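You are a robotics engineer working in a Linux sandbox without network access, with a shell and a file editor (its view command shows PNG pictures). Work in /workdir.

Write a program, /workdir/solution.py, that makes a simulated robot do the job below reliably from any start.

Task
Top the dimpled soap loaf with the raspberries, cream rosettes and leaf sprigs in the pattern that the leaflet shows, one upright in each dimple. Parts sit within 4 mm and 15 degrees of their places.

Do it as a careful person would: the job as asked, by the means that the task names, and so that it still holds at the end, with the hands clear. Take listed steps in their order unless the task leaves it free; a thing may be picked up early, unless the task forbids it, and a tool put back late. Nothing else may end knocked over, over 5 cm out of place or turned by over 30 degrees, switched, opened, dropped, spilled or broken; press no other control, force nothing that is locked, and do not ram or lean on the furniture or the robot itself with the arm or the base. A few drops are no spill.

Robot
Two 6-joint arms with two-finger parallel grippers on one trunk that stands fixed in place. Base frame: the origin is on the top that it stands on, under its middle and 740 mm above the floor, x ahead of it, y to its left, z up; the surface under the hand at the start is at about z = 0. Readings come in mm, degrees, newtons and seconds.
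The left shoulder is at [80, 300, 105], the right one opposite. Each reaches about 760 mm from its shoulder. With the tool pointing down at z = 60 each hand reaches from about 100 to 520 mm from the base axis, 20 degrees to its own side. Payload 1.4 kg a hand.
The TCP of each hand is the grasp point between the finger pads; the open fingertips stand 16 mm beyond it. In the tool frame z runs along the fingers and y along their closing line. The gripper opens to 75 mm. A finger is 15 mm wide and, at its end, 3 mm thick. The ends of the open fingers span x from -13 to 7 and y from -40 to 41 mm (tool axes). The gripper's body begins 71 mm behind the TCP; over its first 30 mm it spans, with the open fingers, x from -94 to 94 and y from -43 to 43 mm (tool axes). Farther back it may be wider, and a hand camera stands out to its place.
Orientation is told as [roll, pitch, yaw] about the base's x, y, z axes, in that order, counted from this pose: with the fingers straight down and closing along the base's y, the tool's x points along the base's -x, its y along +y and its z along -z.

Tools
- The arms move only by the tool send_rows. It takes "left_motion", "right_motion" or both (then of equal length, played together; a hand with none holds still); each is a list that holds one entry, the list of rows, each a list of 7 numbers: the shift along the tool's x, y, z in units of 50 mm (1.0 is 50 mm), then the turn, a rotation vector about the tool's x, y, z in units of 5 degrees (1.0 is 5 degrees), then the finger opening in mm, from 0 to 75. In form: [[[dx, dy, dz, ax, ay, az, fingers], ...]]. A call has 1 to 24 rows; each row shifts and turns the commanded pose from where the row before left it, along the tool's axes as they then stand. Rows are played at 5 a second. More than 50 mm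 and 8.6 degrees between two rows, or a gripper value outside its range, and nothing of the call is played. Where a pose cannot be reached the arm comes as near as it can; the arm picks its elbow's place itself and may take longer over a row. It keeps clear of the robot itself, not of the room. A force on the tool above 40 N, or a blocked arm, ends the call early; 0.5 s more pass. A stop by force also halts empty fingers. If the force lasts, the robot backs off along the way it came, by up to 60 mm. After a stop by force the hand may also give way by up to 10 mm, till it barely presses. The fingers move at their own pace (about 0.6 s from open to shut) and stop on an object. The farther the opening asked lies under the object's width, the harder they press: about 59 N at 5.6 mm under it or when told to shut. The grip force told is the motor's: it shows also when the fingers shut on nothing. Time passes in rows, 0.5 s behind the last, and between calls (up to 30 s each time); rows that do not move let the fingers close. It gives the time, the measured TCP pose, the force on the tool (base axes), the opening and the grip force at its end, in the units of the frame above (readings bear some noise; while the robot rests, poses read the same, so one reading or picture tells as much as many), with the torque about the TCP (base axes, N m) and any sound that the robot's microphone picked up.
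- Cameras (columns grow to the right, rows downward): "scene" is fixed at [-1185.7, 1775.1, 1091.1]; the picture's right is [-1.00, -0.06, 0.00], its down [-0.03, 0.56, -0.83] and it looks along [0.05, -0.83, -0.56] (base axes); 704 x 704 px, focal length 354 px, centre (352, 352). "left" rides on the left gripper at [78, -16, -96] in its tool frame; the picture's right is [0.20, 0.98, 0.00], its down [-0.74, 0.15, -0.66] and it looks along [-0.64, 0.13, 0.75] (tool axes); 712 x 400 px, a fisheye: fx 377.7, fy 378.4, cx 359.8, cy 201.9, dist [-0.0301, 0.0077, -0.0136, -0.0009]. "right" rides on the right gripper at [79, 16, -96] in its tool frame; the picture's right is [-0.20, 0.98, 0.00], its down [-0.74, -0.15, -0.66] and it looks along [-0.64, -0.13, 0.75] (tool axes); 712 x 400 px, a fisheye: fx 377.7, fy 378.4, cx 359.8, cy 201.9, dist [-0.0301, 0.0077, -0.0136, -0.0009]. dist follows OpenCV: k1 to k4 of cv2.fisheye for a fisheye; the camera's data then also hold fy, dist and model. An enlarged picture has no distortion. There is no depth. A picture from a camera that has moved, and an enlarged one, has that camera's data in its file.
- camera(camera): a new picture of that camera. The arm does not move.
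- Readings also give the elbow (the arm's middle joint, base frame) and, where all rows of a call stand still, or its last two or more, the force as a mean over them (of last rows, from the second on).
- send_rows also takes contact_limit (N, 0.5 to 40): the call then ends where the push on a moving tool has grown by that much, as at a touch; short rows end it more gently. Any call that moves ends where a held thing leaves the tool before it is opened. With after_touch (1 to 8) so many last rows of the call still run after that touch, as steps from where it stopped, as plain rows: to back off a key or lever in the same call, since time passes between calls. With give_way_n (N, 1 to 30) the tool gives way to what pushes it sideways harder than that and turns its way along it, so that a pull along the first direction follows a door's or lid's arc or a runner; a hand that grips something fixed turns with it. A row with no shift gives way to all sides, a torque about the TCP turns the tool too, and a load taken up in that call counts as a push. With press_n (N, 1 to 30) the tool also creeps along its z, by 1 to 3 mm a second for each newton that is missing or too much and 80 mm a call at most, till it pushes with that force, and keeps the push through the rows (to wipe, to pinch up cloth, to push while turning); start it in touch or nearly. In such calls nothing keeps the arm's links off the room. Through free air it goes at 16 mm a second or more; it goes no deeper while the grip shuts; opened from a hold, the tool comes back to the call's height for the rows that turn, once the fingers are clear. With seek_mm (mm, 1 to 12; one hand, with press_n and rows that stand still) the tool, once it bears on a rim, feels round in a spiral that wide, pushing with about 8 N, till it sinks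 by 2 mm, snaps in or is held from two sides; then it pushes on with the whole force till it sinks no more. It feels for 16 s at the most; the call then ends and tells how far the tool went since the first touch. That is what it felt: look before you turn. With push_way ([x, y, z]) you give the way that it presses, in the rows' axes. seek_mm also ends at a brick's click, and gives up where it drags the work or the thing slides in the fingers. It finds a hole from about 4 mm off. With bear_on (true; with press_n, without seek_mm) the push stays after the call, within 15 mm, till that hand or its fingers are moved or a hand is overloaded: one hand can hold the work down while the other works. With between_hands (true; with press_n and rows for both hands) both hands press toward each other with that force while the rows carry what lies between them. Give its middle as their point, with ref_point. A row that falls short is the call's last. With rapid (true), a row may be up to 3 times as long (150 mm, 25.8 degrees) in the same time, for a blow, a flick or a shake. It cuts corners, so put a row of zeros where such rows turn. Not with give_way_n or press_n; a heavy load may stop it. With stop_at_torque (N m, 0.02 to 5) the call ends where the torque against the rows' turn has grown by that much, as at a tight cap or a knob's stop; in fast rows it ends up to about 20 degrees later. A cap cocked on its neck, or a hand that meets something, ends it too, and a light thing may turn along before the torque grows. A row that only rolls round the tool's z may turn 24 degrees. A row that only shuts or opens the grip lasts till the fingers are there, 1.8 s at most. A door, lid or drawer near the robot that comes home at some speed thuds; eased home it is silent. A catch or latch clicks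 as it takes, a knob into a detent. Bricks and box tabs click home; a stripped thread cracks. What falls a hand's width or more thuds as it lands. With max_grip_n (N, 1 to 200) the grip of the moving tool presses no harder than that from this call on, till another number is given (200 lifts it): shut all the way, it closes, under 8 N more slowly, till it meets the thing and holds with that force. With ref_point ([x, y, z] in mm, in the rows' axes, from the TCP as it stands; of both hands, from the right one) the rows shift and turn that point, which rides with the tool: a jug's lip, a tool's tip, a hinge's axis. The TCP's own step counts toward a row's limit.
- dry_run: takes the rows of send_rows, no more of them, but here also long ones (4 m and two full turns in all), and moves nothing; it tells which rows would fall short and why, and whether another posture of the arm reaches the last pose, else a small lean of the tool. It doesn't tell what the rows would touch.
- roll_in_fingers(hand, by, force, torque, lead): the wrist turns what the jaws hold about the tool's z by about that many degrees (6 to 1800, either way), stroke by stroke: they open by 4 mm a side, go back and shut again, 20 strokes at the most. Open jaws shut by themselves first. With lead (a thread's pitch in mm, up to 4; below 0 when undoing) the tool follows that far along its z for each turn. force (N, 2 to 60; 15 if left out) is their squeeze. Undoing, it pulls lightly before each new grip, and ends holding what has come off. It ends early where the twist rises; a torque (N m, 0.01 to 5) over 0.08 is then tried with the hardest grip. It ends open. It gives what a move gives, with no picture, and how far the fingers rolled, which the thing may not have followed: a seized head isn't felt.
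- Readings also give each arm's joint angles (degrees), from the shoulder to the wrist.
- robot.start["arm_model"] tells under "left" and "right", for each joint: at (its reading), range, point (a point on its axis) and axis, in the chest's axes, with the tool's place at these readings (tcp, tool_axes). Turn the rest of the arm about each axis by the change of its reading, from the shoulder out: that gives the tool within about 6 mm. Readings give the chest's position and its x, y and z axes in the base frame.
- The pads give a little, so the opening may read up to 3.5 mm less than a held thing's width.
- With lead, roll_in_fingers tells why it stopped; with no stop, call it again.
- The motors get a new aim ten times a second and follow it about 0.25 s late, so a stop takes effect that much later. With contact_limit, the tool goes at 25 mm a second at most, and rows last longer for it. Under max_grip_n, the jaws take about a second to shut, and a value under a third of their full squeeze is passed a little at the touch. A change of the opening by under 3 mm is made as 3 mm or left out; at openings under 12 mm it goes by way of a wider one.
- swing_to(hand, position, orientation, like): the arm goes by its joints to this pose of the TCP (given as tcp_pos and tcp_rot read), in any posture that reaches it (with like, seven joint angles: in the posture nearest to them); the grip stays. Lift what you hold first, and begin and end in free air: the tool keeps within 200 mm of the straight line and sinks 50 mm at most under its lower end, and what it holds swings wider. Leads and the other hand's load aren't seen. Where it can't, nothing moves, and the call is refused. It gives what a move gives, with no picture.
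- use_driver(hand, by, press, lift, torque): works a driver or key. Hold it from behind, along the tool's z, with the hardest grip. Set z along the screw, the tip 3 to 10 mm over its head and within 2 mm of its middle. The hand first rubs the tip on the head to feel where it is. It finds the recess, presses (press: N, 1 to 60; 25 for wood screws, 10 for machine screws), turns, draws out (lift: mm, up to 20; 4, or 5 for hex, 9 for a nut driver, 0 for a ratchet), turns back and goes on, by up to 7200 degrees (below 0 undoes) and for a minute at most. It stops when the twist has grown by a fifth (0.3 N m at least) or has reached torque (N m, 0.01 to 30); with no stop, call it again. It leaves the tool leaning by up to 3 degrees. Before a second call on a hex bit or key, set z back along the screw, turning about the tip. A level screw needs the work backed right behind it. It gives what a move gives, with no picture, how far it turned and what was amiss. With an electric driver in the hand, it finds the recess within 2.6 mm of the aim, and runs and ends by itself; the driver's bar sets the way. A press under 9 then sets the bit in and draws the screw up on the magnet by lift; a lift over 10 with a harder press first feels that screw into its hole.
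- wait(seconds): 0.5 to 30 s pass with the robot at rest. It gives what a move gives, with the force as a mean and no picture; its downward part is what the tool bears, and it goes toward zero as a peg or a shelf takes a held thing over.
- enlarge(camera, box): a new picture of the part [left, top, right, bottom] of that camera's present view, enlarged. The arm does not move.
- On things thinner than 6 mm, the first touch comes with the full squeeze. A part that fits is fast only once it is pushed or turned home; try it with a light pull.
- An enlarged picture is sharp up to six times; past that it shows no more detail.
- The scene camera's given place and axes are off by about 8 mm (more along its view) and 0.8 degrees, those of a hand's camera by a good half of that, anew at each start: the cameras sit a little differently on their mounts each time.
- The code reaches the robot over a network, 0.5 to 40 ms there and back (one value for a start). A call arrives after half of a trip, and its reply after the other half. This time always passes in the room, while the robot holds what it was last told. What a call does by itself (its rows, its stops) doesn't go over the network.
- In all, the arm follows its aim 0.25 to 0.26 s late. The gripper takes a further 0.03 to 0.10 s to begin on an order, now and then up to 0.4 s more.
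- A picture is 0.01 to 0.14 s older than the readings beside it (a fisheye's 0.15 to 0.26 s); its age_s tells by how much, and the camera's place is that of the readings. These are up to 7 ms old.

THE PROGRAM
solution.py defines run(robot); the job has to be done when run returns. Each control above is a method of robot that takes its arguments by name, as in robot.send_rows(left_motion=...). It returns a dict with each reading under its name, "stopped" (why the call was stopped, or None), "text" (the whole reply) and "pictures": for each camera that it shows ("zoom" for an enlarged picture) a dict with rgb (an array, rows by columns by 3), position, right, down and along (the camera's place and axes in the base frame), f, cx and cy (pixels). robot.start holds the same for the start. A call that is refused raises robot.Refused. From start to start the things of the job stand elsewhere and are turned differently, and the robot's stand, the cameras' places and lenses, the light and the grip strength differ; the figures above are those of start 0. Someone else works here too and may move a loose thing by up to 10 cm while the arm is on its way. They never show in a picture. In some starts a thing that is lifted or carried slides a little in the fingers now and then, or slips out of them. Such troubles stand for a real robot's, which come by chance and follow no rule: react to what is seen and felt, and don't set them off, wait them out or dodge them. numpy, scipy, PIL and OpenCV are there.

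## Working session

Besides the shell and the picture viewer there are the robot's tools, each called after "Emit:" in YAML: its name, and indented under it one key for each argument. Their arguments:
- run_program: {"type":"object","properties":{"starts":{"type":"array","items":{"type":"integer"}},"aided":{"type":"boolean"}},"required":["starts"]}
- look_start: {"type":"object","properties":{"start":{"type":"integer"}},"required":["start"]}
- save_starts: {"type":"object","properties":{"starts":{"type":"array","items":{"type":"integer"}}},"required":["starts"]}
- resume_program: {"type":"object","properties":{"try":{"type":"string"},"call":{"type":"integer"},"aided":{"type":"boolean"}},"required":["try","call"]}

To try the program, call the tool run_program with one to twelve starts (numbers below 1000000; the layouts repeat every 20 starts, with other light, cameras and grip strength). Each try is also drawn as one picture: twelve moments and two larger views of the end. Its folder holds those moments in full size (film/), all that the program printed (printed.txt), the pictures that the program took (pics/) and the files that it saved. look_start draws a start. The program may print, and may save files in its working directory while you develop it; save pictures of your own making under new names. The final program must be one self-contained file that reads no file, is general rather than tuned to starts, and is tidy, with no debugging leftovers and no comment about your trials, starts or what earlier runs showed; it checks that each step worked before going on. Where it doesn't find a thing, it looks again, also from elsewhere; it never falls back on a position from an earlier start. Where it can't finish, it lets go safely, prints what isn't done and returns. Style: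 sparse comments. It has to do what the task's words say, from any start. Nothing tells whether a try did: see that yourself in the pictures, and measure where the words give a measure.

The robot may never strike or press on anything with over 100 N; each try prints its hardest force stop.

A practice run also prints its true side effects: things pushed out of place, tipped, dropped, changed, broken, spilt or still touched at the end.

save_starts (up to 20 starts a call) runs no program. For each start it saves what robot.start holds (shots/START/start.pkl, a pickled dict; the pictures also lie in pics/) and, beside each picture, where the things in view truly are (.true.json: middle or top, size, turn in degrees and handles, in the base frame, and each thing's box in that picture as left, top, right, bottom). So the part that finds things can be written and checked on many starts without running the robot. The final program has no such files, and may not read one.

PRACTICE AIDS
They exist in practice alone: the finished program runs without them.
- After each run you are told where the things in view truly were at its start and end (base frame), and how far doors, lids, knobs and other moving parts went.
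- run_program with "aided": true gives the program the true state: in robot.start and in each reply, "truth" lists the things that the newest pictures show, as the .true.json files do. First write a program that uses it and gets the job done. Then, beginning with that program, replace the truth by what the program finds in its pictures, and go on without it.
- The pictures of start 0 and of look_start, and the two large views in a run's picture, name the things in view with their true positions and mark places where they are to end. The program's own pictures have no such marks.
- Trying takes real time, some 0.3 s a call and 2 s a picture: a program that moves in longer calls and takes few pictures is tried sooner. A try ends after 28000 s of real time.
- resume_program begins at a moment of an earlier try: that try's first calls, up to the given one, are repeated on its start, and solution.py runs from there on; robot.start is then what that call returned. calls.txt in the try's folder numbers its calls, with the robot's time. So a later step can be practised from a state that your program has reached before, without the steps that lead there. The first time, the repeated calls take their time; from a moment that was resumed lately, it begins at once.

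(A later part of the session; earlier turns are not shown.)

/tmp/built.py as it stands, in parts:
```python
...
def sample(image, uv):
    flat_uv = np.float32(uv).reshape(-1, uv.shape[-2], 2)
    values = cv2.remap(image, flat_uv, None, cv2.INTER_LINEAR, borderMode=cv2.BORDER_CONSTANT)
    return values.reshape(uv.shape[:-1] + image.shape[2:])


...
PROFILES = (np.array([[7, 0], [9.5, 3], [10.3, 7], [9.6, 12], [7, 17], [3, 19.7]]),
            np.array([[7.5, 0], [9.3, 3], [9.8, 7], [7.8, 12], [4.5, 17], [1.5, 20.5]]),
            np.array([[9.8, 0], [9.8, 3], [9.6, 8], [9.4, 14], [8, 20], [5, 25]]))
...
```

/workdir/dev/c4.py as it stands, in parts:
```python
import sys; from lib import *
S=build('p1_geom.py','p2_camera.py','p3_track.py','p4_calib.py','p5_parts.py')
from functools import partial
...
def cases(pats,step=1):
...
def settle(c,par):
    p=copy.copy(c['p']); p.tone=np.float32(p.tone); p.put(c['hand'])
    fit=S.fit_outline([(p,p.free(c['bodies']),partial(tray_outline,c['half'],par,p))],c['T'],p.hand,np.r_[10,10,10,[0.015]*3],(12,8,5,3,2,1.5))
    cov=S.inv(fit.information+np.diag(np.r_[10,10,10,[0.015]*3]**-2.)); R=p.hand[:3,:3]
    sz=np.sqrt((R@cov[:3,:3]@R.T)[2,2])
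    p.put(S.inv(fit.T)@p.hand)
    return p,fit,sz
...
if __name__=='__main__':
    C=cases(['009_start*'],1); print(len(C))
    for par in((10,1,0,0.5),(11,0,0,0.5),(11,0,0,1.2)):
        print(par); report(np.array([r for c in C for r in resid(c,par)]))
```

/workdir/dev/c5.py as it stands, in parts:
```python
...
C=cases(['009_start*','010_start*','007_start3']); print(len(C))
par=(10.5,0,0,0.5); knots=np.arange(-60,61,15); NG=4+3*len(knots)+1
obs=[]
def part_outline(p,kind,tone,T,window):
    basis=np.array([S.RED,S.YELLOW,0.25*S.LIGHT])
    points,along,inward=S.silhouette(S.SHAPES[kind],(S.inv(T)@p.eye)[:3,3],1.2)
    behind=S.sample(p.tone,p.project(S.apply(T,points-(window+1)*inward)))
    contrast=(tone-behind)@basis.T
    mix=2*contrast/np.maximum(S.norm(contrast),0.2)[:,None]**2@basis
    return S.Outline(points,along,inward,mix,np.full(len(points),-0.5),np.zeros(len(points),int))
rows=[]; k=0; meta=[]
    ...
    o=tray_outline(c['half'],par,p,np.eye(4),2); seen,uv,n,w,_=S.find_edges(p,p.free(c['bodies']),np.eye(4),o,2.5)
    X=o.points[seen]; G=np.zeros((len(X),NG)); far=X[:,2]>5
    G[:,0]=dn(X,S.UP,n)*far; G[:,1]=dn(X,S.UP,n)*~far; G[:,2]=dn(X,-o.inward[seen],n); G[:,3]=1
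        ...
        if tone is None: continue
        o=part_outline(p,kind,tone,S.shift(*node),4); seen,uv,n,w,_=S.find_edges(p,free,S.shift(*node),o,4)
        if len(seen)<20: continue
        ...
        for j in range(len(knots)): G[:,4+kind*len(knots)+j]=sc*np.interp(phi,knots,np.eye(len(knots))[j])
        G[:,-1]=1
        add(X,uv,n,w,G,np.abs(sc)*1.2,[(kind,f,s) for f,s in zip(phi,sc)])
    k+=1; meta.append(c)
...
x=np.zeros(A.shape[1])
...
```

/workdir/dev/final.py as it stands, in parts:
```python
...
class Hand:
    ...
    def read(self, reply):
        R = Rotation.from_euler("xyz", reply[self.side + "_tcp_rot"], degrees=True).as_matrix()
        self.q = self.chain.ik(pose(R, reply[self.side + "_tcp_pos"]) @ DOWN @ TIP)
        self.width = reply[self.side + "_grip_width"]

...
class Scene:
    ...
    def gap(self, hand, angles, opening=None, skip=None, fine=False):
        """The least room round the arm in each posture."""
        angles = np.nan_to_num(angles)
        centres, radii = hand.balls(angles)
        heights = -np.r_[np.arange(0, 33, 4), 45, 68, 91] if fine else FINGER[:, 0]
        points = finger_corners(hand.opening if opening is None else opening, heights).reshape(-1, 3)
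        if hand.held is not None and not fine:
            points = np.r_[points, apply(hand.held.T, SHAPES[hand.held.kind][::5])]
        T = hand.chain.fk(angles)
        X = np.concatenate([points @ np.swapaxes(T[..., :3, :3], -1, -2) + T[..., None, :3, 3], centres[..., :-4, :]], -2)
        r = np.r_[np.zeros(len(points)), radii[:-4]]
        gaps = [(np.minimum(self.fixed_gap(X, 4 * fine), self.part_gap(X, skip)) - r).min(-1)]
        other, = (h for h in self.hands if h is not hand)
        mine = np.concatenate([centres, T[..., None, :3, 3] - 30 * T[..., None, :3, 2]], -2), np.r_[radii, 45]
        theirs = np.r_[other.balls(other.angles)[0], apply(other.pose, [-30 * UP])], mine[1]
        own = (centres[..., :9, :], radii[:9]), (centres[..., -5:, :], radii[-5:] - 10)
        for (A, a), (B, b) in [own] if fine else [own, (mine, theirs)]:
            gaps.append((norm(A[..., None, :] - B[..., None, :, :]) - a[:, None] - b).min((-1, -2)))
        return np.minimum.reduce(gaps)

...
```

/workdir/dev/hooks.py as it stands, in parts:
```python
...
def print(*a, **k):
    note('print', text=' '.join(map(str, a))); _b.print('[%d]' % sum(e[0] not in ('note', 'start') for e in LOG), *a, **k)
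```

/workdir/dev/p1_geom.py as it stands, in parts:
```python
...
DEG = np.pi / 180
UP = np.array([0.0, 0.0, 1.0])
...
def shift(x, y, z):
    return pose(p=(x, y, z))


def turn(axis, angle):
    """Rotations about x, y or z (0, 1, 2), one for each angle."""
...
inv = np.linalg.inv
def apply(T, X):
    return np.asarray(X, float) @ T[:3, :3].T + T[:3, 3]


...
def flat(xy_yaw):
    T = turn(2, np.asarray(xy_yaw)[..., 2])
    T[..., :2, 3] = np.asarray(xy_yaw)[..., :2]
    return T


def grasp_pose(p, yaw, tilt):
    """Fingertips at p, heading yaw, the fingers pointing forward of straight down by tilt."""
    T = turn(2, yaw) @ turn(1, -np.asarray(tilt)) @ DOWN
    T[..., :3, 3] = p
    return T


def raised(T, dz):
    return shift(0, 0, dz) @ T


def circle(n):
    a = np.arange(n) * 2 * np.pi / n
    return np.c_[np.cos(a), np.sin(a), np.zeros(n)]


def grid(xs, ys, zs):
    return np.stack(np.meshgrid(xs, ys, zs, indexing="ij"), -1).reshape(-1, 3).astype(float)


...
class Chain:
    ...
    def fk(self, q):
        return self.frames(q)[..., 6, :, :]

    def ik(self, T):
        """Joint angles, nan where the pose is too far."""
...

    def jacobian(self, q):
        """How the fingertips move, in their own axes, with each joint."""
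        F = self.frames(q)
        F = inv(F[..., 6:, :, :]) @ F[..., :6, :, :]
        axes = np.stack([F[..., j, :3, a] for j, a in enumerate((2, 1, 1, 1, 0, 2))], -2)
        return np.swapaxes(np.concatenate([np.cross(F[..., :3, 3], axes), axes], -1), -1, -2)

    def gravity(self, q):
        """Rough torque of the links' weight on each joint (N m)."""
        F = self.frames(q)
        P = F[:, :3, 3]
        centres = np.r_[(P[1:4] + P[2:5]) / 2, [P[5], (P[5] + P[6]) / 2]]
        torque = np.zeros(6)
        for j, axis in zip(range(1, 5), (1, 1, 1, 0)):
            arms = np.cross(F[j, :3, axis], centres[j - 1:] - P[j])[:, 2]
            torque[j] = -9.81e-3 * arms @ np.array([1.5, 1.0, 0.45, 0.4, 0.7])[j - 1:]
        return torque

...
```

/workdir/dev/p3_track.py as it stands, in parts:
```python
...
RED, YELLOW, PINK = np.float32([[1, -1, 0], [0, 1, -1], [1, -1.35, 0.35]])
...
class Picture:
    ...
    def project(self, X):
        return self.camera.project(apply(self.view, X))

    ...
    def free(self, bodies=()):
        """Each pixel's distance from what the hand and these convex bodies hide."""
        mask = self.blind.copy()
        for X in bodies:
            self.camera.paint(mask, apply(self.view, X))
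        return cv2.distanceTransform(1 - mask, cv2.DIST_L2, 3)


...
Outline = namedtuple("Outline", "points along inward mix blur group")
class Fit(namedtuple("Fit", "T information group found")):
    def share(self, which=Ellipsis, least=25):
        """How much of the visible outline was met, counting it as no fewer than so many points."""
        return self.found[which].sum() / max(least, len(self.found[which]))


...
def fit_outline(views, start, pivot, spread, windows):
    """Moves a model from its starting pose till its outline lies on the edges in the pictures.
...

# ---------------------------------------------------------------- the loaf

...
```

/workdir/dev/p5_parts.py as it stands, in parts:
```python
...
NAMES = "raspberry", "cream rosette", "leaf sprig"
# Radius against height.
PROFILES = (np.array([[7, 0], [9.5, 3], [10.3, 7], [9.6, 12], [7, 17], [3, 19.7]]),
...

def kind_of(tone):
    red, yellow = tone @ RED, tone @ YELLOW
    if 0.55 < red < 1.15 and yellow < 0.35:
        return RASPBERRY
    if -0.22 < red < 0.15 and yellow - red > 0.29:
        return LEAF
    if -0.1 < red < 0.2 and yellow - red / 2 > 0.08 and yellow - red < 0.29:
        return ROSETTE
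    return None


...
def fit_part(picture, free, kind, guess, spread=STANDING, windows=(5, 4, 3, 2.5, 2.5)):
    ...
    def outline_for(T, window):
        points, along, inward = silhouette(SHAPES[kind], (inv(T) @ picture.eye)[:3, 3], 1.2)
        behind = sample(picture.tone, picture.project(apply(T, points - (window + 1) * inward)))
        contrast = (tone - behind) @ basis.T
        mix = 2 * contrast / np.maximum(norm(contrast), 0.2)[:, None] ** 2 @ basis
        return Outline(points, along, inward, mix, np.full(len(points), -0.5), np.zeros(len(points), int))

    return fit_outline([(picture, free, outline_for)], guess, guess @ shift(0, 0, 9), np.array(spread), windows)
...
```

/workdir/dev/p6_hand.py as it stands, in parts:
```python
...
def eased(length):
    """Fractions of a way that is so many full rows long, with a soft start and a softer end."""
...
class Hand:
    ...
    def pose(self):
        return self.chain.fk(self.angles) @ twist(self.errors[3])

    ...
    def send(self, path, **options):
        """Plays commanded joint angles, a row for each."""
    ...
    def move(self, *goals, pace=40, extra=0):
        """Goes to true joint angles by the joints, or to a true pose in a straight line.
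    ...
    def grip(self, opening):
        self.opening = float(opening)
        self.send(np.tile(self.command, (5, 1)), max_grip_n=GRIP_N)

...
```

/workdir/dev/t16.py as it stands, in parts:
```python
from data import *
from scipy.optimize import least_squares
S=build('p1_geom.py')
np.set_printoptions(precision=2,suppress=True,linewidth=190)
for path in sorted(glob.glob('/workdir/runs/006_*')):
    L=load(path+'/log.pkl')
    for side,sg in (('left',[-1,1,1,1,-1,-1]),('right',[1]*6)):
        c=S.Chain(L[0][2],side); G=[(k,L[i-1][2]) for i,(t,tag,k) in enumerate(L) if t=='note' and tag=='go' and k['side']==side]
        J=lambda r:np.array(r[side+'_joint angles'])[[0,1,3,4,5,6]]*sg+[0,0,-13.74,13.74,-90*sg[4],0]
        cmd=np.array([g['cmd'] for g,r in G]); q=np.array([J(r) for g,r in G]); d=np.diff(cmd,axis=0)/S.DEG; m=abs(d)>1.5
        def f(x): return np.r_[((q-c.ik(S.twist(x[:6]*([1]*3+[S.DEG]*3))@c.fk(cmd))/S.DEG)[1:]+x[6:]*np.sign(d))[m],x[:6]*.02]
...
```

```bash
cd /workdir/dev; python - <<'EOF'
s=open('c5.py').read()
s=s.replace("par=(10.5,0,0,0.5)","par=(10,4,0,0.2)").replace("np.full(len(points),-0.5)","np.zeros(len(points))").replace("        G[:,-1]=1\n","").replace("far=X[:,2]>5","far=X[:,2]>7")
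s+='''
from scipy.optimize import least_squares
for kind in range(3):
    P=S.PROFILES[kind]; sup=lambda P:np.max(np.outer(np.cos(knots*S.DEG),P[:,0])+np.outer(np.sin(knots*S.DEG),P[:,1]),1)
    h=sup(P)+x[4+kind*len(knots):4+(kind+1)*len(knots)]; w=np.array([.2,1,1,1,1,1,1,1,.3])
    def f(v):
        Q=v.reshape(-1,2); return np.r_[(sup(Q)-h)*w*5,(Q-P).ravel()*0.3,Q[0,1]*9]
    Q=least_squares(f,P.ravel()).x.reshape(-1,2); print(np.round(Q,1).tolist(),sup(Q)-h)
'''
open('c5.py','w').write(s)
EOF
python c5.py 2>&1 | grep -v Warn
```

```text
154
111 tray zfar znear grow blur [ 9.87  4.32  0.05  0.07] part blur -0.5 tray rms 0.18515747128914103
phi    [-60.00 -45.00 -30.00 -15.00   0.00  15.00  30.00  45.00  60.00]
R d    [-0.04  1.28  1.16  0.71  0.08 -0.21 -0.44 -1.07 -1.09]
  h    [  3.46   6.23   7.89   9.11  10.38  12.17  14.13  15.90  17.47]
  sd   [ 0.32  0.63  0.61  0.52  0.36  0.39  0.36  0.31  0.25] [14, 721, 989, 1896, 1658, 2567, 1972, 747, 162]
W d    [-0.63  0.32  1.09  0.81  0.32 -0.39  1.85  1.94 -0.29]
  h    [  3.12   5.62   7.64   9.01  10.12  10.89  14.61  17.50  18.21]
  sd   [ 0.37  0.66  0.77  0.71  0.82  1.00  1.22  1.24  0.70] [12, 298, 1438, 892, 1955, 2311, 1804, 696, 18]
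L d    [-0.78 -1.03 -1.10 -0.91 -0.08  1.02  1.43  0.80  0.28]
  h    [  4.12   5.90   7.39   8.55   9.72  13.93  18.36  22.01  24.43]
  sd   [ 0.59  0.41  0.29  0.30  0.88  0.79  1.89  1.93  1.39] [43, 745, 823, 584, 2916, 1468, 1283, 374, 171]
[[8.8, 0.0], [9.8, 1.2], [10.4, 7.0], [9.4, 12.0], [6.2, 16.2], [2.5, 18.8]] [ 0.92 -0.04 -0.02  0.02 -0.00  0.00 -0.00  0.00  0.04]
[[6.6, 0.0], [9.9, 1.9], [10.1, 4.6], [7.8, 12.0], [4.5, 17.0], [6.3, 18.4]] [ 0.17  0.02 -0.05  0.03 -0.03  0.03  0.01 -0.08  0.82]
[[8.4, 0.0], [9.6, 2.1], [9.6, 8.0], [9.4, 14.0], [8.6, 21.8], [6.4, 24.7]] [ 0.06  0.01 -0.11  0.19 -0.09  0.02 -0.02 -0.02  0.18]
```

```bash
cd /workdir/dev; mkdir -p old; cp p*.py old/; python - <<'EOF'
import re
s=open('p1_geom.py').read()
a=s.index('    def jacobian'); b=s.index('    def gravity')
s=s[:a]+s[b:]
open('p1_geom.py','w').write(s.rstrip()+'\n')

s=open('p3_track.py').read()
a=s.index('# ---------------------------------------------------------------- the loaf')
s=s[:a]+'''# ---------------------------------------------------------------- the loaf and the trays

SOAP_Z, RIM_Z, DIMPLE_RADIUS, DIMPLE_DEPTH = 78.0, 84.0, 13.1, 5.0
INNER, OUTER = np.array([157.2, 45.1]), np.array([166.0, 54.4])
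DIMPLES = np.array([(42 * (i - (n - 1) / 2), y, SOAP_Z) for y, n in ((27, 6), (0, 7), (-27, 6)) for i in range(n)])
STARS = grid((-145, 145), (-33, 33), [SOAP_Z])
TRAY_Z, TRAY_RIM_Z = 4.0, 10.0
ENDS, SIDES, HOLLOWS = 0, 1, 2


def rectangle(half, eye, heights, mix, blurs, sense=1):
    """Outline points round a rectangle; heights and blurs are those of its far and its near edges."""
    for axis, sign in product((0, 1), (-1, 1)):
        near, way, along = int(sign * eye[axis] > half[axis]), sign * np.eye(3)[axis], np.eye(3)[1 - axis]
        for t in np.linspace(7 - half[1 - axis], half[1 - axis] - 7, int(half[1 - axis] / 2.6)):
            yield way * half[axis] + t * along + heights[near] * UP, along, -sense * way, mix, blurs[near], axis


def guess_rectangles(picture, free, likeness, half, z):
    """Likely stands of a rectangle at height z whose pixels have a likeness of 1, amid others of -1."""
    cell = 4
    xs, ys = np.arange(-100, 760, cell), np.arange(-600, 600, cell)
    uv = picture.project(grid(xs, ys, [z])).reshape(len(xs), len(ys), 2)
    plan = np.float32(np.clip(sample(likeness, uv), -1, 1) * (sample(free, uv) > 3))
    offsets = np.arange(-50, 51) * cell
    best, best_yaw = np.full(plan.shape, -1.0), np.zeros(plan.shape)
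    for yaw in np.arange(0, 180, 3) * DEG:
        out = (np.abs(apply(turn(2, -yaw), grid(offsets, offsets, [0]))[:, :2]) - half).max(1)
        kernel = np.float32(out < -3) - 0.7 * ((out > 3) & (out < 24))
        score = cv2.filter2D(plan, -1, kernel.reshape(101, 101) / np.sum(out < -3), borderType=cv2.BORDER_CONSTANT)
        best_yaw[score > best] = yaw
        best = np.maximum(best, score)
    peaks = np.argwhere((best == ndimage.maximum_filter(best, 31)) & (best > 0.35))
    return [flat((xs[i], ys[j], best_yaw[i, j])) for i, j in sorted(peaks, key=lambda p: -best[tuple(p)])[:3]]


class Landmark:
    """A thing of known outline that stands on the table; T is its pose, once it has been found."""

    T = stand = None

    def fit(self, picture, free, guess, known):
        """The outline fitted near a guess that is rough or known, or None if the thing isn't there."""
        windows = (6, 4, 3, 2.5, 2) if known else (14, 10, 8, 6, 4, 3, 2.5, 2)
        spread = np.repeat((3, 0.012) if known else (20, 0.06), 3)
        fit = fit_outline([(picture, free, partial(self.outline, picture))], guess, picture.hand, spread, windows)
        level = fit.T[2, 2] > np.cos(10 * DEG) and abs(fit.T[2, 3]) < 45
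        return fit if level and self.matches(fit, known) else None

    def body(self):
        return apply(self.T, grid(*np.outer(self.half + 1, (-1, 1)), (0, self.top)))


class Loaf(Landmark):
    half, top = OUTER, RIM_Z

    def outline(self, picture, T, window):
        eye = (inv(T) @ picture.eye)[:3, 3]
        pieces = [*rectangle(INNER, eye, (SOAP_Z + 1.1, RIM_Z), 3 * (YELLOW - PINK), (1.2, 1.2), -1),
                  *rectangle(OUTER, eye, (RIM_Z, 0), 3 * YELLOW, (1.0, 1.2))]
        if window < 7:
            mix = 12 * PINK if window > 2.5 else 6 * PINK - (0, 6, 0)
            for (i, centre), way in product(enumerate(DIMPLES), circle(24)):
                pieces.append((centre + DIMPLE_RADIUS * way, way[[1, 0, 2]] * (1, -1, 1), -way, mix, 0.6, HOLLOWS + i))
        return Outline(*map(np.array, zip(*pieces)))

    def matches(self, fit, known):
        hollows = fit.group >= HOLLOWS
        if known:
            return fit.share(~hollows, 50) > 0.6 and (hollows.sum() < 40 or fit.share(hollows) > 0.45)
        framed = fit.share(fit.group == ENDS, 22) > 0.55 and fit.share(fit.group == SIDES) > 0.65
        return framed and (fit.share(hollows, 60) > 0.55 or fit.share(~hollows, 200) > 0.85)

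    def guesses(self, picture, free):
        pink = picture.tone @ PINK
        return guess_rectangles(picture, free, np.minimum(pink - 0.15, 0.75 - pink) * 15, INNER, SOAP_Z)


class Tray(Landmark):
    top = TRAY_RIM_Z

    def __init__(self, *half):
        self.half = np.array(half, float)

    def outline(self, picture, T, window):
        pieces = rectangle(self.half, (inv(T) @ picture.eye)[:3, 3], (TRAY_RIM_Z, 4.3), -5 * YELLOW, (0.1, 0.1))
        return Outline(*map(np.array, zip(*pieces)))

    def matches(self, fit, known):
        least = (12, 45) if known else (45, 100)
        return min(fit.share(fit.group == ENDS, least[0]), fit.share(fit.group == SIDES, least[0]), fit.share(least=least[1])) > 0.7

    def guesses(self, picture, free):
        return guess_rectangles(picture, free, (0.13 - picture.tone @ YELLOW) * 15, self.half, TRAY_RIM_Z)
'''
open('p3_track.py','w').write(s)

s=open('p5_parts.py').read()
a=s.index('# Radius against height.'); b=s.index('def kind_of')
s=s[:a]+'''# Radius against height, and how far a part's outline strays from that at its foot and at its top.
PROFILES = (np.array([[8.8, 0], [9.8, 1.2], [10.4, 7], [9.4, 12], [6.2, 16.2], [2.5, 18.8]]),
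            np.array([[6.6, 0], [9.9, 1.9], [10.1, 4.6], [6.2, 18.3], [2, 20]]),
            np.array([[8.4, 0], [9.6, 2.1], [9.6, 14], [8.6, 21.8], [6.4, 24.7]]))
RAGGEDNESS = (0.9, 0.7), (0.9, 1.4), (0.55, 1.9)
SHAPES = [np.concatenate([circle(20) * r + z * UP for r, z in profile]) for profile in PROFILES]
HEIGHTS = 20, 21.5, 26


'''+s[b:]
s=s.replace('''        return Outline(points, along, inward, mix, np.full(len(points), -0.5), np.zeros(len(points), int))
''','''        stray = np.interp(-inward[:, 2:], (-0.3, 0.3), RAGGEDNESS[kind]) ** (2.5 / window)
        return Outline(points, along, inward * stray, mix, np.zeros(len(points)), np.zeros(len(points), int))
''')
open('p5_parts.py','w').write(s)
s=open('c4.py').read()
s=s.replace("for par in((10,1,0,0.5),(11,0,0,0.5),(11,0,0,1.2)):","for par in((10,4.3,0,0.1),):").replace("cases(['009_start*'],1)","cases(['009_start*','010_start*','007_start3'],1)")
open('c4.py','w').write(s)
EOF
python c4.py
```

```text
154
(10, 4.3, 0, 0.1)
close R  | 30-42 n 23  0.31±0.69 (0.58) | 42-52 n 35  0.58±0.84 (0.51) | 52-65 n 57  0.51±0.38 (0.41) | 65-90 n 11  0.44±0.33 (0.29)
close W  | 30-42 n 13  0.28±0.28 (0.22) | 42-52 n 38  0.19±0.41 (0.46) | 52-65 n 58  0.30±0.69 (0.55) | 65-90 n 21  0.88±0.88 (0.56)
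close L  | 30-42 n 52  0.24±0.53 (0.30) | 42-52 n 37  0.01±0.50 (0.32) | 52-65 n 23  0.16±0.62 (0.54) | 65-90 n  5 -0.50±0.55 (0.34)
far   R  | 65-90 n 45 -0.09±0.30 (0.33)
far   W  | 65-90 n 21  0.47±0.48 (0.54)
far   L  | 52-65 n  5  0.50±0.06 (0.12) | 65-90 n  4  0.30±0.13 (0.36)
dz -1.08 ± 1.15
```

```bash
cd /workdir/dev; sed -i 's/o,4); seen/o,3); seen/; s/S.shift(\*node),4); seen/S.shift(*node),2.5); seen/; s/S.shift(\*node),o,4)/S.shift(*node),o,2.5 if kind==0 else 3.5)/' c5.py; python c5.py 2>&1 | grep -v Warn
```

```text
154
111 tray zfar znear grow blur [ 9.80  4.26  0.07  0.12] part blur -0.5 tray rms 0.18412893357415708
phi    [-60.00 -45.00 -30.00 -15.00   0.00  15.00  30.00  45.00  60.00]
R d    [-0.66 -0.04  0.00  0.08  0.05 -0.14 -0.04  0.24 -0.33]
  h    [  3.74   6.18   7.89   9.24  10.45  12.04  14.10  16.08  17.20]
  sd   [ 0.34  0.57  0.60  0.47  0.41  0.41  0.43  0.40  0.24] [12, 590, 943, 1027, 2960, 2540, 1889, 645, 160]
W d    [-0.01  0.06  0.07 -0.09 -0.00  0.35  0.30 -0.02 -0.29]
  h    [  3.29   5.71   7.70   8.98  10.10  11.30  14.82  17.30  18.66]
  sd   [ 0.43  0.67  0.77  0.70  0.77  0.96  1.09  1.15  0.98] [15, 355, 1099, 975, 1725, 4190, 786, 548, 68]
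L d    [-0.02 -0.02  0.11 -0.03  0.21  0.20  0.38  0.65 -0.45]
  h    [  4.18   5.92   7.38   8.70   9.81  14.15  18.73  22.64  24.14]
  sd   [ 0.21  0.18  0.26  0.27  0.79  0.97  1.36  1.43  1.33] [36, 647, 1115, 591, 3827, 418, 994, 448, 224]
[[8.7, 0.0], [9.9, 1.4], [10.5, 7.0], [9.2, 12.3], [6.5, 16.2], [2.4, 18.6]] [ 0.61 -0.02  0.00 -0.00 -0.00  0.01 -0.00 -0.01  0.10]
[[6.6, 0.0], [9.8, 1.7], [10.1, 4.6], [7.0, 17.5], [2.0, 20.0]] [ 0.15  0.02 -0.06  0.04  0.00 -0.00 -0.01  0.01 -0.01]
[[8.5, 0.0], [9.6, 2.1], [9.8, 14.0], [8.6, 21.8], [8.2, 23.6]] [ 0.05  0.06 -0.05  0.00 -0.00 -0.10  0.20 -0.14  0.41]
```

```bash
cd /workdir/dev; sed 's/^par=(10,4,0,0.2)/C=[c for c in C if (c["half"][0]==c["half"][1])==(sys.argv[1]=="w")]; par=(10,4,0,0.2)/' c5.py > c6.py; python c6.py w 2>&1 | grep -v Warn | grep -E "tray|R d|R h"; python c6.py b 2>&1 | grep -E "tray|W d|L d"
```

```text
45 tray zfar znear grow blur [ 9.55  4.66  0.01 -0.17] part blur -0.5 tray rms 0.1729485251922645
R d    [-0.60  0.01  0.05  0.09  0.06 -0.15 -0.09  0.18 -0.40]
66 tray zfar znear grow blur [ 9.96  3.95  0.10  0.30] part blur -0.5 tray rms 0.1919984313021576
W d    [-0.02  0.06  0.06 -0.09 -0.01  0.36  0.32 -0.01 -0.29]
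L d    [-0.01 -0.05  0.09 -0.04  0.21  0.21  0.40  0.69 -0.43]
```

```bash
cd /workdir/dev; python - <<'EOF'
s=open('p3_track.py').read()
s=s.replace('''    def __init__(self, *half):
        self.half = np.array(half, float)
''','''    def __init__(self, half, blur):
        self.half, self.blur = np.array(half, float), blur
''').replace("(TRAY_RIM_Z, 4.3), -5 * YELLOW, (0.1, 0.1))","(TRAY_RIM_Z - 0.15, 4.3), -5 * YELLOW, [self.blur] * 2)")
open('p3_track.py','w').write(s)
s=open('p5_parts.py').read()
s=s.replace("[[6.6, 0], [9.9, 1.9], [10.1, 4.6], [6.2, 18.3], [2, 20]]","[[6.6, 0], [9.8, 1.7], [10.1, 4.6], [7, 17.5], [2, 20]]").replace("[[8.4, 0], [9.6, 2.1], [9.6, 14], [8.6, 21.8], [6.4, 24.7]]","[[8.5, 0], [9.6, 2.1], [9.8, 14], [8.8, 22], [7.2, 24.3]]")
open('p5_parts.py','w').write(s)
s=open('c4.py').read()
s=s.replace("    p=copy.copy(c['p']);","    par=(9.85,4.3,0,par[0] if c['half'][0]==c['half'][1] else par[1]) if len(par)==2 else par\n    p=copy.copy(c['p']);").replace("((10,4.3,0,0.1),)","((0.1,0.1),(0.4,0.3))")
open('c4.py','w').write(s)
EOF
python c4.py
```

```text
154
(0.1, 0.1)
close R  | 30-42 n 23  0.11±0.68 (0.57) | 42-52 n 35  0.42±0.83 (0.50) | 52-65 n 57  0.39±0.37 (0.41) | 65-90 n 11  0.36±0.33 (0.29)
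close W  | 30-42 n 13  0.25±0.26 (0.28) | 42-52 n 38  0.10±0.41 (0.45) | 52-65 n 60  0.06±0.66 (0.51) | 65-90 n 21  0.28±0.87 (0.57)
close L  | 30-42 n 52  0.15±0.52 (0.30) | 42-52 n 38 -0.05±0.50 (0.30) | 52-65 n 23  0.12±0.62 (0.54) | 65-90 n  5 -0.95±0.30 (0.32)
far   R  | 65-90 n 45 -0.13±0.30 (0.33)
far   W  | 65-90 n 21  0.27±0.44 (0.59)
far   L  | 52-65 n  5  0.44±0.07 (0.09) | 65-90 n  4  0.25±0.13 (0.40)
dz -1.23 ± 1.15
(0.4, 0.3)
close R  | 30-42 n 23 -0.10±0.65 (0.55) | 42-52 n 35  0.27±0.81 (0.50) | 52-65 n 57  0.32±0.35 (0.43) | 65-90 n 11  0.34±0.32 (0.31)
close W  | 30-42 n 13  0.17±0.26 (0.29) | 42-52 n 39  0.06±0.41 (0.43) | 52-65 n 56  0.25±1.31 (0.51) | 65-90 n 21  0.32±0.87 (0.57)
close L  | 30-42 n 52  0.03±0.50 (0.29) | 42-52 n 38 -0.04±0.58 (0.31) | 52-65 n 23  0.08±0.61 (0.55) | 65-90 n  5 -0.97±0.30 (0.34)
far   R  | 65-90 n 45 -0.23±0.36 (0.37)
far   W  | 65-90 n 21  0.23±0.46 (0.62)
far   L  | 52-65 n  5  0.30±0.08 (0.09) | 65-90 n  4  0.16±0.12 (0.42)
dz -1.46 ± 1.16
```

```bash
cd /workdir/dev; python - <<'EOF'
s=open('p3_track.py').read()
s=s.replace('''    def __init__(self, half, blur):
        self.half, self.blur = np.array(half, float), blur
''','''    def __init__(self, half, yellow):
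        self.half, self.yellow = np.array(half, float), yellow
''').replace("[self.blur] * 2)","(0.25, 0.25))").replace("(0.13 - picture.tone @ YELLOW) * 15","(0.14 - np.abs(picture.tone @ YELLOW - self.yellow)) * 15")
open('p3_track.py','w').write(s)
EOF
cat > c7.py <<'EOF'
from c4 import *
C=cases(['009_start*','010_start*','007_start3'],2)
for w in(1,0):
    V=[]
    for c in C:
        if (c['half'][0]==c['half'][1])!=w: continue
        p=c['p']; p.tone=np.float32(p.tone); uv=p.project(S.apply(c['T'],S.grid(np.arange(-70,71,10),np.arange(-70,71,10),[4]))); m=S.sample(p.free(c['bodies']),uv)>3
        if m.sum()>60: t=S.sample(p.tone,uv)[m]; V.append([*np.percentile(t@S.YELLOW,(15,50,85)),np.median(t@S.RED)])
    V=np.array(V); np.set_printoptions(precision=2); print(w,V.min(0),V.mean(0),V.max(0))
EOF
python c7.py; python a5.py '009_start*' | python -c "
import sys,re
rows=[]
for l in sys.stdin:
    m=re.search(r' ([RWL]) .*true \[ *(\S+) +(\S+)\] \((\S+), (\d+)\)',l)
    if m: rows.append((m[1],round((float(m[2])**2+float(m[3])**2)**.5,1),float(m[4]),int(m[5])))
for k in 'RWL': print(k,sorted(r[1:] for r in rows if r[0]==k and (r[3]>2 or r[1]>2.3)))
"
```

```text
1 [-0.01  0.01  0.02  0.00] [ 0.02  0.03  0.04  0.01] [ 0.04  0.05  0.07  0.03]
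0 [-0.13 -0.11 -0.08 -0.18] [-0.09 -0.08 -0.06 -0.16] [-0.07 -0.06  0.05 -0.14]
R [(0.9, 85.0, 12), (1.0, 85.0, 12), (1.2, 85.0, 12), (1.6, 85.0, 17), (1.7, 85.0, 14), (1.8, 85.0, 13), (2.0, 85.0, 14), (2.1, 85.0, 13), (2.2, 85.0, 14), (2.4, 83.0, 0), (2.4, 85.0, 14), (2.5, 83.0, 0), (2.5, 85.0, 12), (2.6, 85.0, 14), (2.6, 85.0, 18), (3.1, 86.0, 12), (4.7, 86.0, 9)]
W [(0.1, 85.0, 12), (0.4, 85.0, 12), (0.4, 86.0, 12), (1.4, 86.0, 14), (1.5, 85.0, 11), (2.5, 84.0, 0)]
L [(1.0, 87.0, 12), (2.5, 86.0, 0)]
```

```bash
cd /workdir/dev; python a5.py '009_start*' | python -c "
import sys,re,numpy as np
A=[];B=[]
for l in sys.stdin:
    m=re.search(r' ([RWL]) .*rel \[ *(\S+) +(\S+) +(\S+)\] .*true \[ *(\S+) +(\S+)\] \((\S+), (\d+)\)',l)
    if m: (A if int(m[8])>3 else B).append([float(m[k]) for k in (2,3,4,5,6)])
A=np.array(A);B=np.array(B); np.set_printoptions(precision=1,suppress=True,linewidth=200)
print('perched rel z',np.sort(A[:,2])); print('seated rel z',np.percentile(B[:,2],(0,5,25,50,75,95,100)),len(B)); print('rel xy sd',B[:,:2].std(0),'true mean/sd',B[:,3:].mean(0),B[:,3:].std(0))
print('true-rel sd',(B[:,3:]-B[:,:2]).std(0))
"; python a1.py 009_start0 196 222
```

```text
perched rel z [-1.3 -1.2 -1.  -0.7 -0.3 -0.1  0.   0.3  0.7  0.7  1.4  1.6  1.8  1.8  2.   2.3  2.4  2.9  3.2  3.9  3.9]
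seated rel z [-1.3 -0.4  0.7  1.4  2.   3.   5.3] 68
rel xy sd [0.8 0.9] true mean/sd [ 0.  -0.1] [1.2 0.7]
true-rel sd [1.6 1. ]
196    rows 5 F [ 0.3 -0.5  0.5] w 29.0 g 0.1  
196 move left reach<pick pos [327.6 183.9   9.4] ('err', array([-1.9,  0.8, -1.1]), array([ 0. ,  0.1, -0. ])) bias [-0.3 -3.9  1.   4.2  0.9 -1.9]
197    rows 2 F [-1.6  0.1 -0.3] w 29.0 g 0.1  
197 move left reach<pick pos [328.9 183.    9. ] ('err', array([-0.6, -0. , -1.5]), array([0.2, 0.5, 0.1])) bias [-0.3 -3.9  1.   4.2  0.9 -1.9]
198    rows 2 F [ 4.6 -0.5 -0.1] w 29.0 g 0.1  
198 move left reach<pick pos [328.5 182.9   9.3] ('err', array([-1. , -0.2, -1.2]), array([-0.1,  0.2,  0.2])) bias [-0.3 -3.9  1.   4.2  0.9 -1.9]
199    rows 5 F [ 1.7 -0.6  0.4] w 18.5 g 5.9  
199 grip 0 18.5 pick
200    rows 6 F [-0.4 -0.4 -3.1] w 18.5 g 5.8  
200 move left pick pos [329.4 182.9  38.3] ('err', array([ 0.1, -0. , -0.7]), array([0. , 0.1, 0. ])) bias [-0.3 -3.3  0.8  4.2  0.9 -1.8]
200 place {'side': 'left', 'kind': 0, 'dimple': 17, 'grip': array([1.1, 0. , 6.9])}
201    rows 18 F [-0.3  1.9 -0.8] w 18.5 g 5.3  
201 move left travel<place pos [256.2  -4.8 119.2]  bias [-0.5 -3.1  1.1  3.   1.2 -0.8]
202 loaf [-0.3  1.3 -0.6] 352 1
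202 part 0 check_grip<place (array([256.7,  -4.4, 112.8]), array([ 0.4, -0.1,  0.4]), np.float64(1.0))
203    rows 6 F [ 0.  -0.1  1.1] w 18.5 g 5.6  
203 move left reach<place pos [255.8  -3.2  87.6] ('err', array([-0.3,  0. , -1. ]), array([-0.4, -0.1, -0. ])) bias [-1.  -2.1  0.4  3.9  0.3 -1.9]
204    rows 2 F [-0.2 -0.9  1. ] w 18.5 g 5.6  
204 move left reach<place pos [256.2  -3.3  88.7] ('err', array([ 0.1, -0.1,  0.1]), array([0.3, 0.1, 0.2])) bias [-1.  -2.1  0.4  3.9  0.3 -1.9]
205 loaf [0.2 1.6 0. ] 365 1
205 part 0 check_grip<place (array([256.5,  -3.4,  82.2]), array([ 0.2, -0.1,  0.4]), np.float64(0.97))
206    rows 5 F [ 0.5 -1.6  4.5] w 18.5 g 5.2  
206 move left reach<place pos [254.4  -3.7  84.6] ('err', array([-1.5, -0.9,  4.7]), array([0.5, 0.3, 0. ])) bias [-1.1 -3.4 -1.1  5.4  1.6 -1.8]
207    rows 4 F [-0.3 -1.5  6.8] w 18.5 g 5.7  
207 move left reach<place pos [254.6  -3.4  84.2] ('err', array([-1.2, -0.6,  4.2]), array([0.7, 0.2, 0.1])) bias [-1.1 -3.4 -1.1  5.4  1.6 -1.8]
208    rows 5 F [ 0.6 -0.7  5.9] w 25.4 g 0.0  
208 grip 25.5 25.4 place
209    rows 6 F [-1.   0.5 -0.8] w 25.4 g 0.1  
209 move left place pos [256.4  -4.7 109.5] ('err', array([ 1. , -1.4,  0.1]), array([ 0.2, -0.1,  0.1])) bias [-1.  -2.8 -2.   5.1  1.7 -1.4]
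210 loaf [-0.   2.3 -0.1] 377 1
210 part 0 place (array([259.3,  -3. ,  72. ]), array([-1. , -3.9,  0. ]), np.float64(0.68))
210 pick {'side': 'left', 'kind': 0, 'T': array([236.9, 231.8,   4. ])}
211    rows 17 F [0.  0.  0.2] w 29.4 g 0.1  
211 move left travel<pick pos [235.8 233.7  45.9] ('err', array([-1.1,  1.9, -0.6]), array([-0.4,  0.2,  0. ])) bias [-0.8 -3.  -1.5  5.7  0.7 -1.1]
213    rows 4 F [0.6 0.6 0.3] w 29.4 g 0.1  
213 move left reach<pick pos [234.8 231.5  36.2] ('err', array([-1.4,  0.5, -0.3]), array([-0.2,  0.3,  0. ])) bias [-1.2 -3.1 -1.3  6.4  0.2 -1.4]
214    rows 2 F [-0.8 -0.2  0.3] w 29.4 g 0.1  
214 move left reach<pick pos [236.8 230.6  36.1] ('err', array([ 0.6, -0.4, -0.4]), array([ 0.4, -0.1, -0.2])) bias [-1.2 -3.1 -1.3  6.4  0.2 -1.4]
215    rows 5 F [ 0.9  0.  -0.2] w 29.4 g 0.1  
215 move left reach<pick pos [235.2 231.3  10. ] ('err', array([-1. ,  0.3, -0.5]), array([ 0.1, -0.1, -0.2])) bias [-0.8 -4.  -0.3  6.   0.6 -1.6]
216    rows 2 F [-0.9  1.1  0. ] w 29.4 g 0.2  
216 move left reach<pick pos [234.2 231.2   8.6] ('err', array([-2. ,  0.3, -1.9]), array([0. , 0.7, 0.1])) bias [-0.8 -4.  -0.3  6.   0.6 -1.6]
217    rows 3 F [-0.7  0.6 -1.8] w 29.4 g 0.1  
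217 move left reach<pick pos [238.3 230.8  11.4] ('err', array([ 2.1, -0.1,  0.9]), array([-0.2, -0.2,  0. ])) bias [-0.8 -4.  -0.3  6.   0.6 -1.6]
218    rows 5 F [-1.  -0.5 -0.5] w 18.3 g 8.4  
218 grip 0 18.3 pick
219    rows 6 F [ 0.1  0.7 -0.1] w 18.3 g 8.9  
219 move left pick pos [237.9 230.7  39.9] ('err', array([-0.5,  0. ,  0.4]), array([-0. ,  0.1, -0.1])) bias [-0.9 -4.2 -0.4  6.6  0.6 -2. ]
219 place {'side': 'left', 'kind': 0, 'dimple': 12, 'grip': array([3.5, 0. , 7. ])}
220    rows 16 F [-0.2  0.8 -0.7] w 18.3 g 8.5  
220 move left travel<place pos [211.6  45.2 120.4]  bias [-0.6 -4.1 -0.7  6.4  1.5 -1.4]
221 loaf [0.  1.5 0.4] 381 1
221 part 0 check_grip<place (array([211.2,  46.1, 114.4]), array([ 1.2, -0. ,  1.5]), np.float64(0.97))
222    rows 6 F [0.2 0.  0.5] w 18.3 g 8.4  
222 move left reach<place pos [211.3  45.4  89.8] ('err', array([-0.3, -0.8, -0.7]), array([-0.1,  0.2, -0.2])) bias [-1.  -3.3 -1.2  6.5  1.3 -2.3]
```

```bash
cd /workdir/dev; cat a3.py; python a3.py 009_start0 208 220 2>&1 | head -40; cat ex5.py
```

```text
import sys; from logs import *
np.set_printoptions(precision=2,suppress=True,linewidth=190,floatmode='fixed',sign=' ')
from data import build, start_pose
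S=build('p1_geom.py')
L=load(sys.argv[1]); n=0
a,b=(int(x) for x in sys.argv[2:4])
start=L[0][2]; C={s:S.Chain(start,s) for s in('left','right')}
cmd={s:start_pose(S,start,s)@S.inv(S.TIP) for s in C}; q={s:C[s].ik(start_pose(S,start,s)) for s in C}; cq=dict(q)
for i,(t,kw,r) in enumerate(L):
    if t not in('note','start'): n+=1
    if t=='send_rows':
        s='left' if 'left_motion' in kw else 'right'
        for row in kw[s+'_motion'][0]: cmd[s]=cmd[s]@S.twist(np.array(row[:6])*np.repeat([50,5*S.DEG],3))
        c=C[s].ik(cmd[s]@S.TIP); qq=C[s].ik(start_pose(S,r,s))
        if a<=n<=b: print(n,s[0],'%2d'%len(kw[s+'_motion'][0]),'dcmd',np.clip((c-cq[s])/S.DEG,-9.9,9.9),'dq',np.clip((qq-q[s])/S.DEG,-9.9,9.9),'cmd-q',(c-qq)/S.DEG,r['time_s'])
        q[s]=qq; cq[s]=c
208 l  5 dcmd [ 0.00 -0.00  0.00 -0.00 -0.00  0.00] dq [-0.07  0.87 -0.01 -0.12 -0.38 -0.20] cmd-q [ 0.17  0.92  0.94 -1.34 -0.53  0.17] 403.8
209 l  6 dcmd [-0.06 -0.54 -7.95  7.91  0.37  0.01] dq [ 0.03  0.25 -7.17  6.81  0.04  0.15] cmd-q [ 0.08  0.13  0.17 -0.24 -0.20  0.03] 405.5
211 l 17 dcmd [ 9.90 -9.90  9.90 -9.90  6.79  9.90] dq [ 9.90 -9.90  9.90 -9.90  6.42  9.90] cmd-q [ 0.02  0.59  0.28 -0.90  0.17  0.04] 409.7
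213 l  4 dcmd [-0.65  0.48  1.97 -2.52  0.27 -0.56] dq [-0.71  0.49  1.93 -2.42  0.12 -0.60] cmd-q [ 0.07  0.57  0.32 -1.00  0.32  0.08] 411.2
214 l  2 dcmd [ 0.53 -0.24 -0.52 -0.31  0.23  0.44] dq [ 0.64  0.07 -0.02 -0.48  0.58  0.35] cmd-q [-0.03  0.26 -0.18 -0.83 -0.02  0.17] 412.1
215 l  5 dcmd [-0.49  2.28  5.31 -6.58 -0.68 -0.40] dq [-0.37  1.67  5.09 -6.69 -0.33 -0.27] cmd-q [-0.15  0.87  0.04 -0.72 -0.38  0.04] 413.7
216 l  2 dcmd [-0.16  0.40 -0.60  0.52 -0.18  0.17] dq [-0.16  0.72 -0.17  0.26 -0.02  0.12] cmd-q [-0.16  0.55 -0.39 -0.47 -0.54  0.09] 414.6
217 l  3 dcmd [ 0.27 -0.89 -0.17 -0.48 -0.12  0.04] dq [-0.04 -0.26 -0.54 -0.13 -0.41 -0.12] cmd-q [ 0.16 -0.08 -0.01 -0.82 -0.24  0.25] 415.7
218 l  5 dcmd [ 0.00  0.00  0.00  0.00  0.00  0.00] dq [ 0.11 -0.09  0.03 -0.06  0.07 -0.09] cmd-q [ 0.05  0.01 -0.04 -0.76 -0.31  0.34] 418.1
219 l  6 dcmd [ 0.03 -1.97 -5.38  7.72  0.25 -0.18] dq [-0.03 -2.19 -5.25  7.55  0.00 -0.13] cmd-q [ 0.12  0.22 -0.18 -0.59 -0.06  0.29] 419.8
220 l 16 dcmd [-9.90  9.90 -9.90  9.90  2.08  9.90] dq [-9.90  9.90 -9.90  9.90  2.17  9.90] cmd-q [-0.18  0.65 -0.10 -0.80 -0.15  0.15] 423.6


def run(robot):
    np.set_printoptions(precision=2,suppress=True,linewidth=190,floatmode='fixed',sign=' ')
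    h = Hand(robot, 'left')
    p = h.pose[:3, 3]
    h.move(grasp_pose((min(p[0] - 60, 290), p[1], max(p[2], 135)), 0, 12 * DEG))
    T = grasp_pose((300, 60, 150), -0.5, 15 * DEG)
    def show(tag, r=None):
        if r: h.read(r)
        _b.print(tag, (h.q - h.command) / DEG, h.chain.fk(h.q)[:3, 3] - h.chain.fk(h.command)[:3, 3], r and (r['time_s'], r['left_grip_width'], r['left_gripper_force']))
    def still(n, w=None, **k):
        return robot.send_rows(left_motion=[[[0] * 6 + [h.opening if w is None else w]] * n], **k)
    h.move(h.chain.ik(T)); show('moved')
    for s in (0.5, 0.5, 2): show('wait', robot.wait(seconds=s))
    for k in range(8): show('1 row', still(1))
    for k in range(6): show('6 rows', still(6))
    h.move(raised(T, -20), pace=15); show('moved')
    for w in (40, 30, 40, 30): show('grip', still(1, w))
    show('grip', still(1, 0, max_grip_n=3)); show('wait', robot.wait(seconds=1))
    show('grip', still(1, 30)); h.opening = 30
    show('grip', still(1, 0, max_grip_n=1)); show('wait', robot.wait(seconds=1))
    show('grip', still(1, 30))
    for k in range(4): show('other', robot.send_rows(right_motion=[[[0] * 6 + [75]] * 3]))
    for k in range(10): show('tiny', robot.send_rows(left_motion=[[[0, 0, 0.002 * (-1) ** k, 0, 0, 0, 30]] * 1]))
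```

```bash
cd /workdir/dev; cp old/p3_track.py /tmp/p3_old.py; cat > ex7.py <<'EOF'


def run(robot):
    np.set_printoptions(precision=2,suppress=True,linewidth=190,floatmode='fixed',sign=' ')
    h = Hand(robot, 'left')
    p = h.pose[:3, 3]
    h.move(grasp_pose((min(p[0] - 60, 290), p[1], max(p[2], 135)), 0, 12 * DEG))
    h.grip(25)
    rng = np.random.default_rng(0)
    T0 = grasp_pose((280, 60, 140), -0.7, 10 * DEG)
    h.move(h.chain.ik(T0))
    def err(c): return np.r_[h.chain.fk(h.q)[:3, 3] - h.chain.fk(c)[:3, 3], (h.q - c) / DEG]
    for method in ('eased', 'slow', 'shake', 'shake2', 'shake3', 'still'):
        E, E2 = [], []
        for k in range(10):
            T = shift(*rng.normal(size=3) * 3) @ T0
            c = h.chain.ik(T)
            up = h.chain.ik(raised(T, 10) @ shift(*rng.normal(size=2) * 0.5, 0))
            h.send(np.linspace(h.command, h.chain.ik(raised(T, 30) @ shift(*rng.normal(size=2) * 8, 0)), 4)[1:])
            h.send(np.linspace(h.command, up, 4)[1:])
            f = eased(10 / 8)[:, None]
            if method == 'slow': f = np.linspace(0, 1, 13)[1:, None]
            path = up + f * (c - up)
            s = np.array([1, 1, -1, 1, 1, 1]) * np.array([0.15, 0.35, 0.3, 0.3, 0.3, 0.2]) * DEG
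            if method == 'shake': path = np.r_[path, c + np.outer(np.linspace(2.2, 0.5, 12) * (-1) ** np.arange(12), s), [c]]
            if method == 'shake2': path = np.r_[path, c + np.outer(np.repeat(np.linspace(1.8, 0.5, 8) * (-1) ** np.arange(8), 2), s), [c]]
            if method == 'shake3': path = np.r_[path, c + np.outer(np.linspace(4, 0.5, 16) * (-1) ** np.arange(16), s), [c]]
            if method == 'still': path = np.r_[path, [c] * 8]
            h.send(path); E.append(err(c))
            h.grip(25 + 7 * ((k + 1) % 2)); E2.append(err(c))
        E, E2 = np.array(E), np.array(E2)
        _b.print(method, 'mean', E.mean(0), 'sd', E.std(0)); _b.print('   after grip', E2.mean(0), 'sd', E2.std(0), 'change', (E2 - E).std(0)[:3])
EOF
cat old/p1_geom.py old/p2_camera.py old/p3_track.py old/p4_calib.py old/p5_parts.py old/p6_hand.py old/p7_job.py ex7.py rec.py hooks.py > ../solution.py
```

```text
(no output)
```

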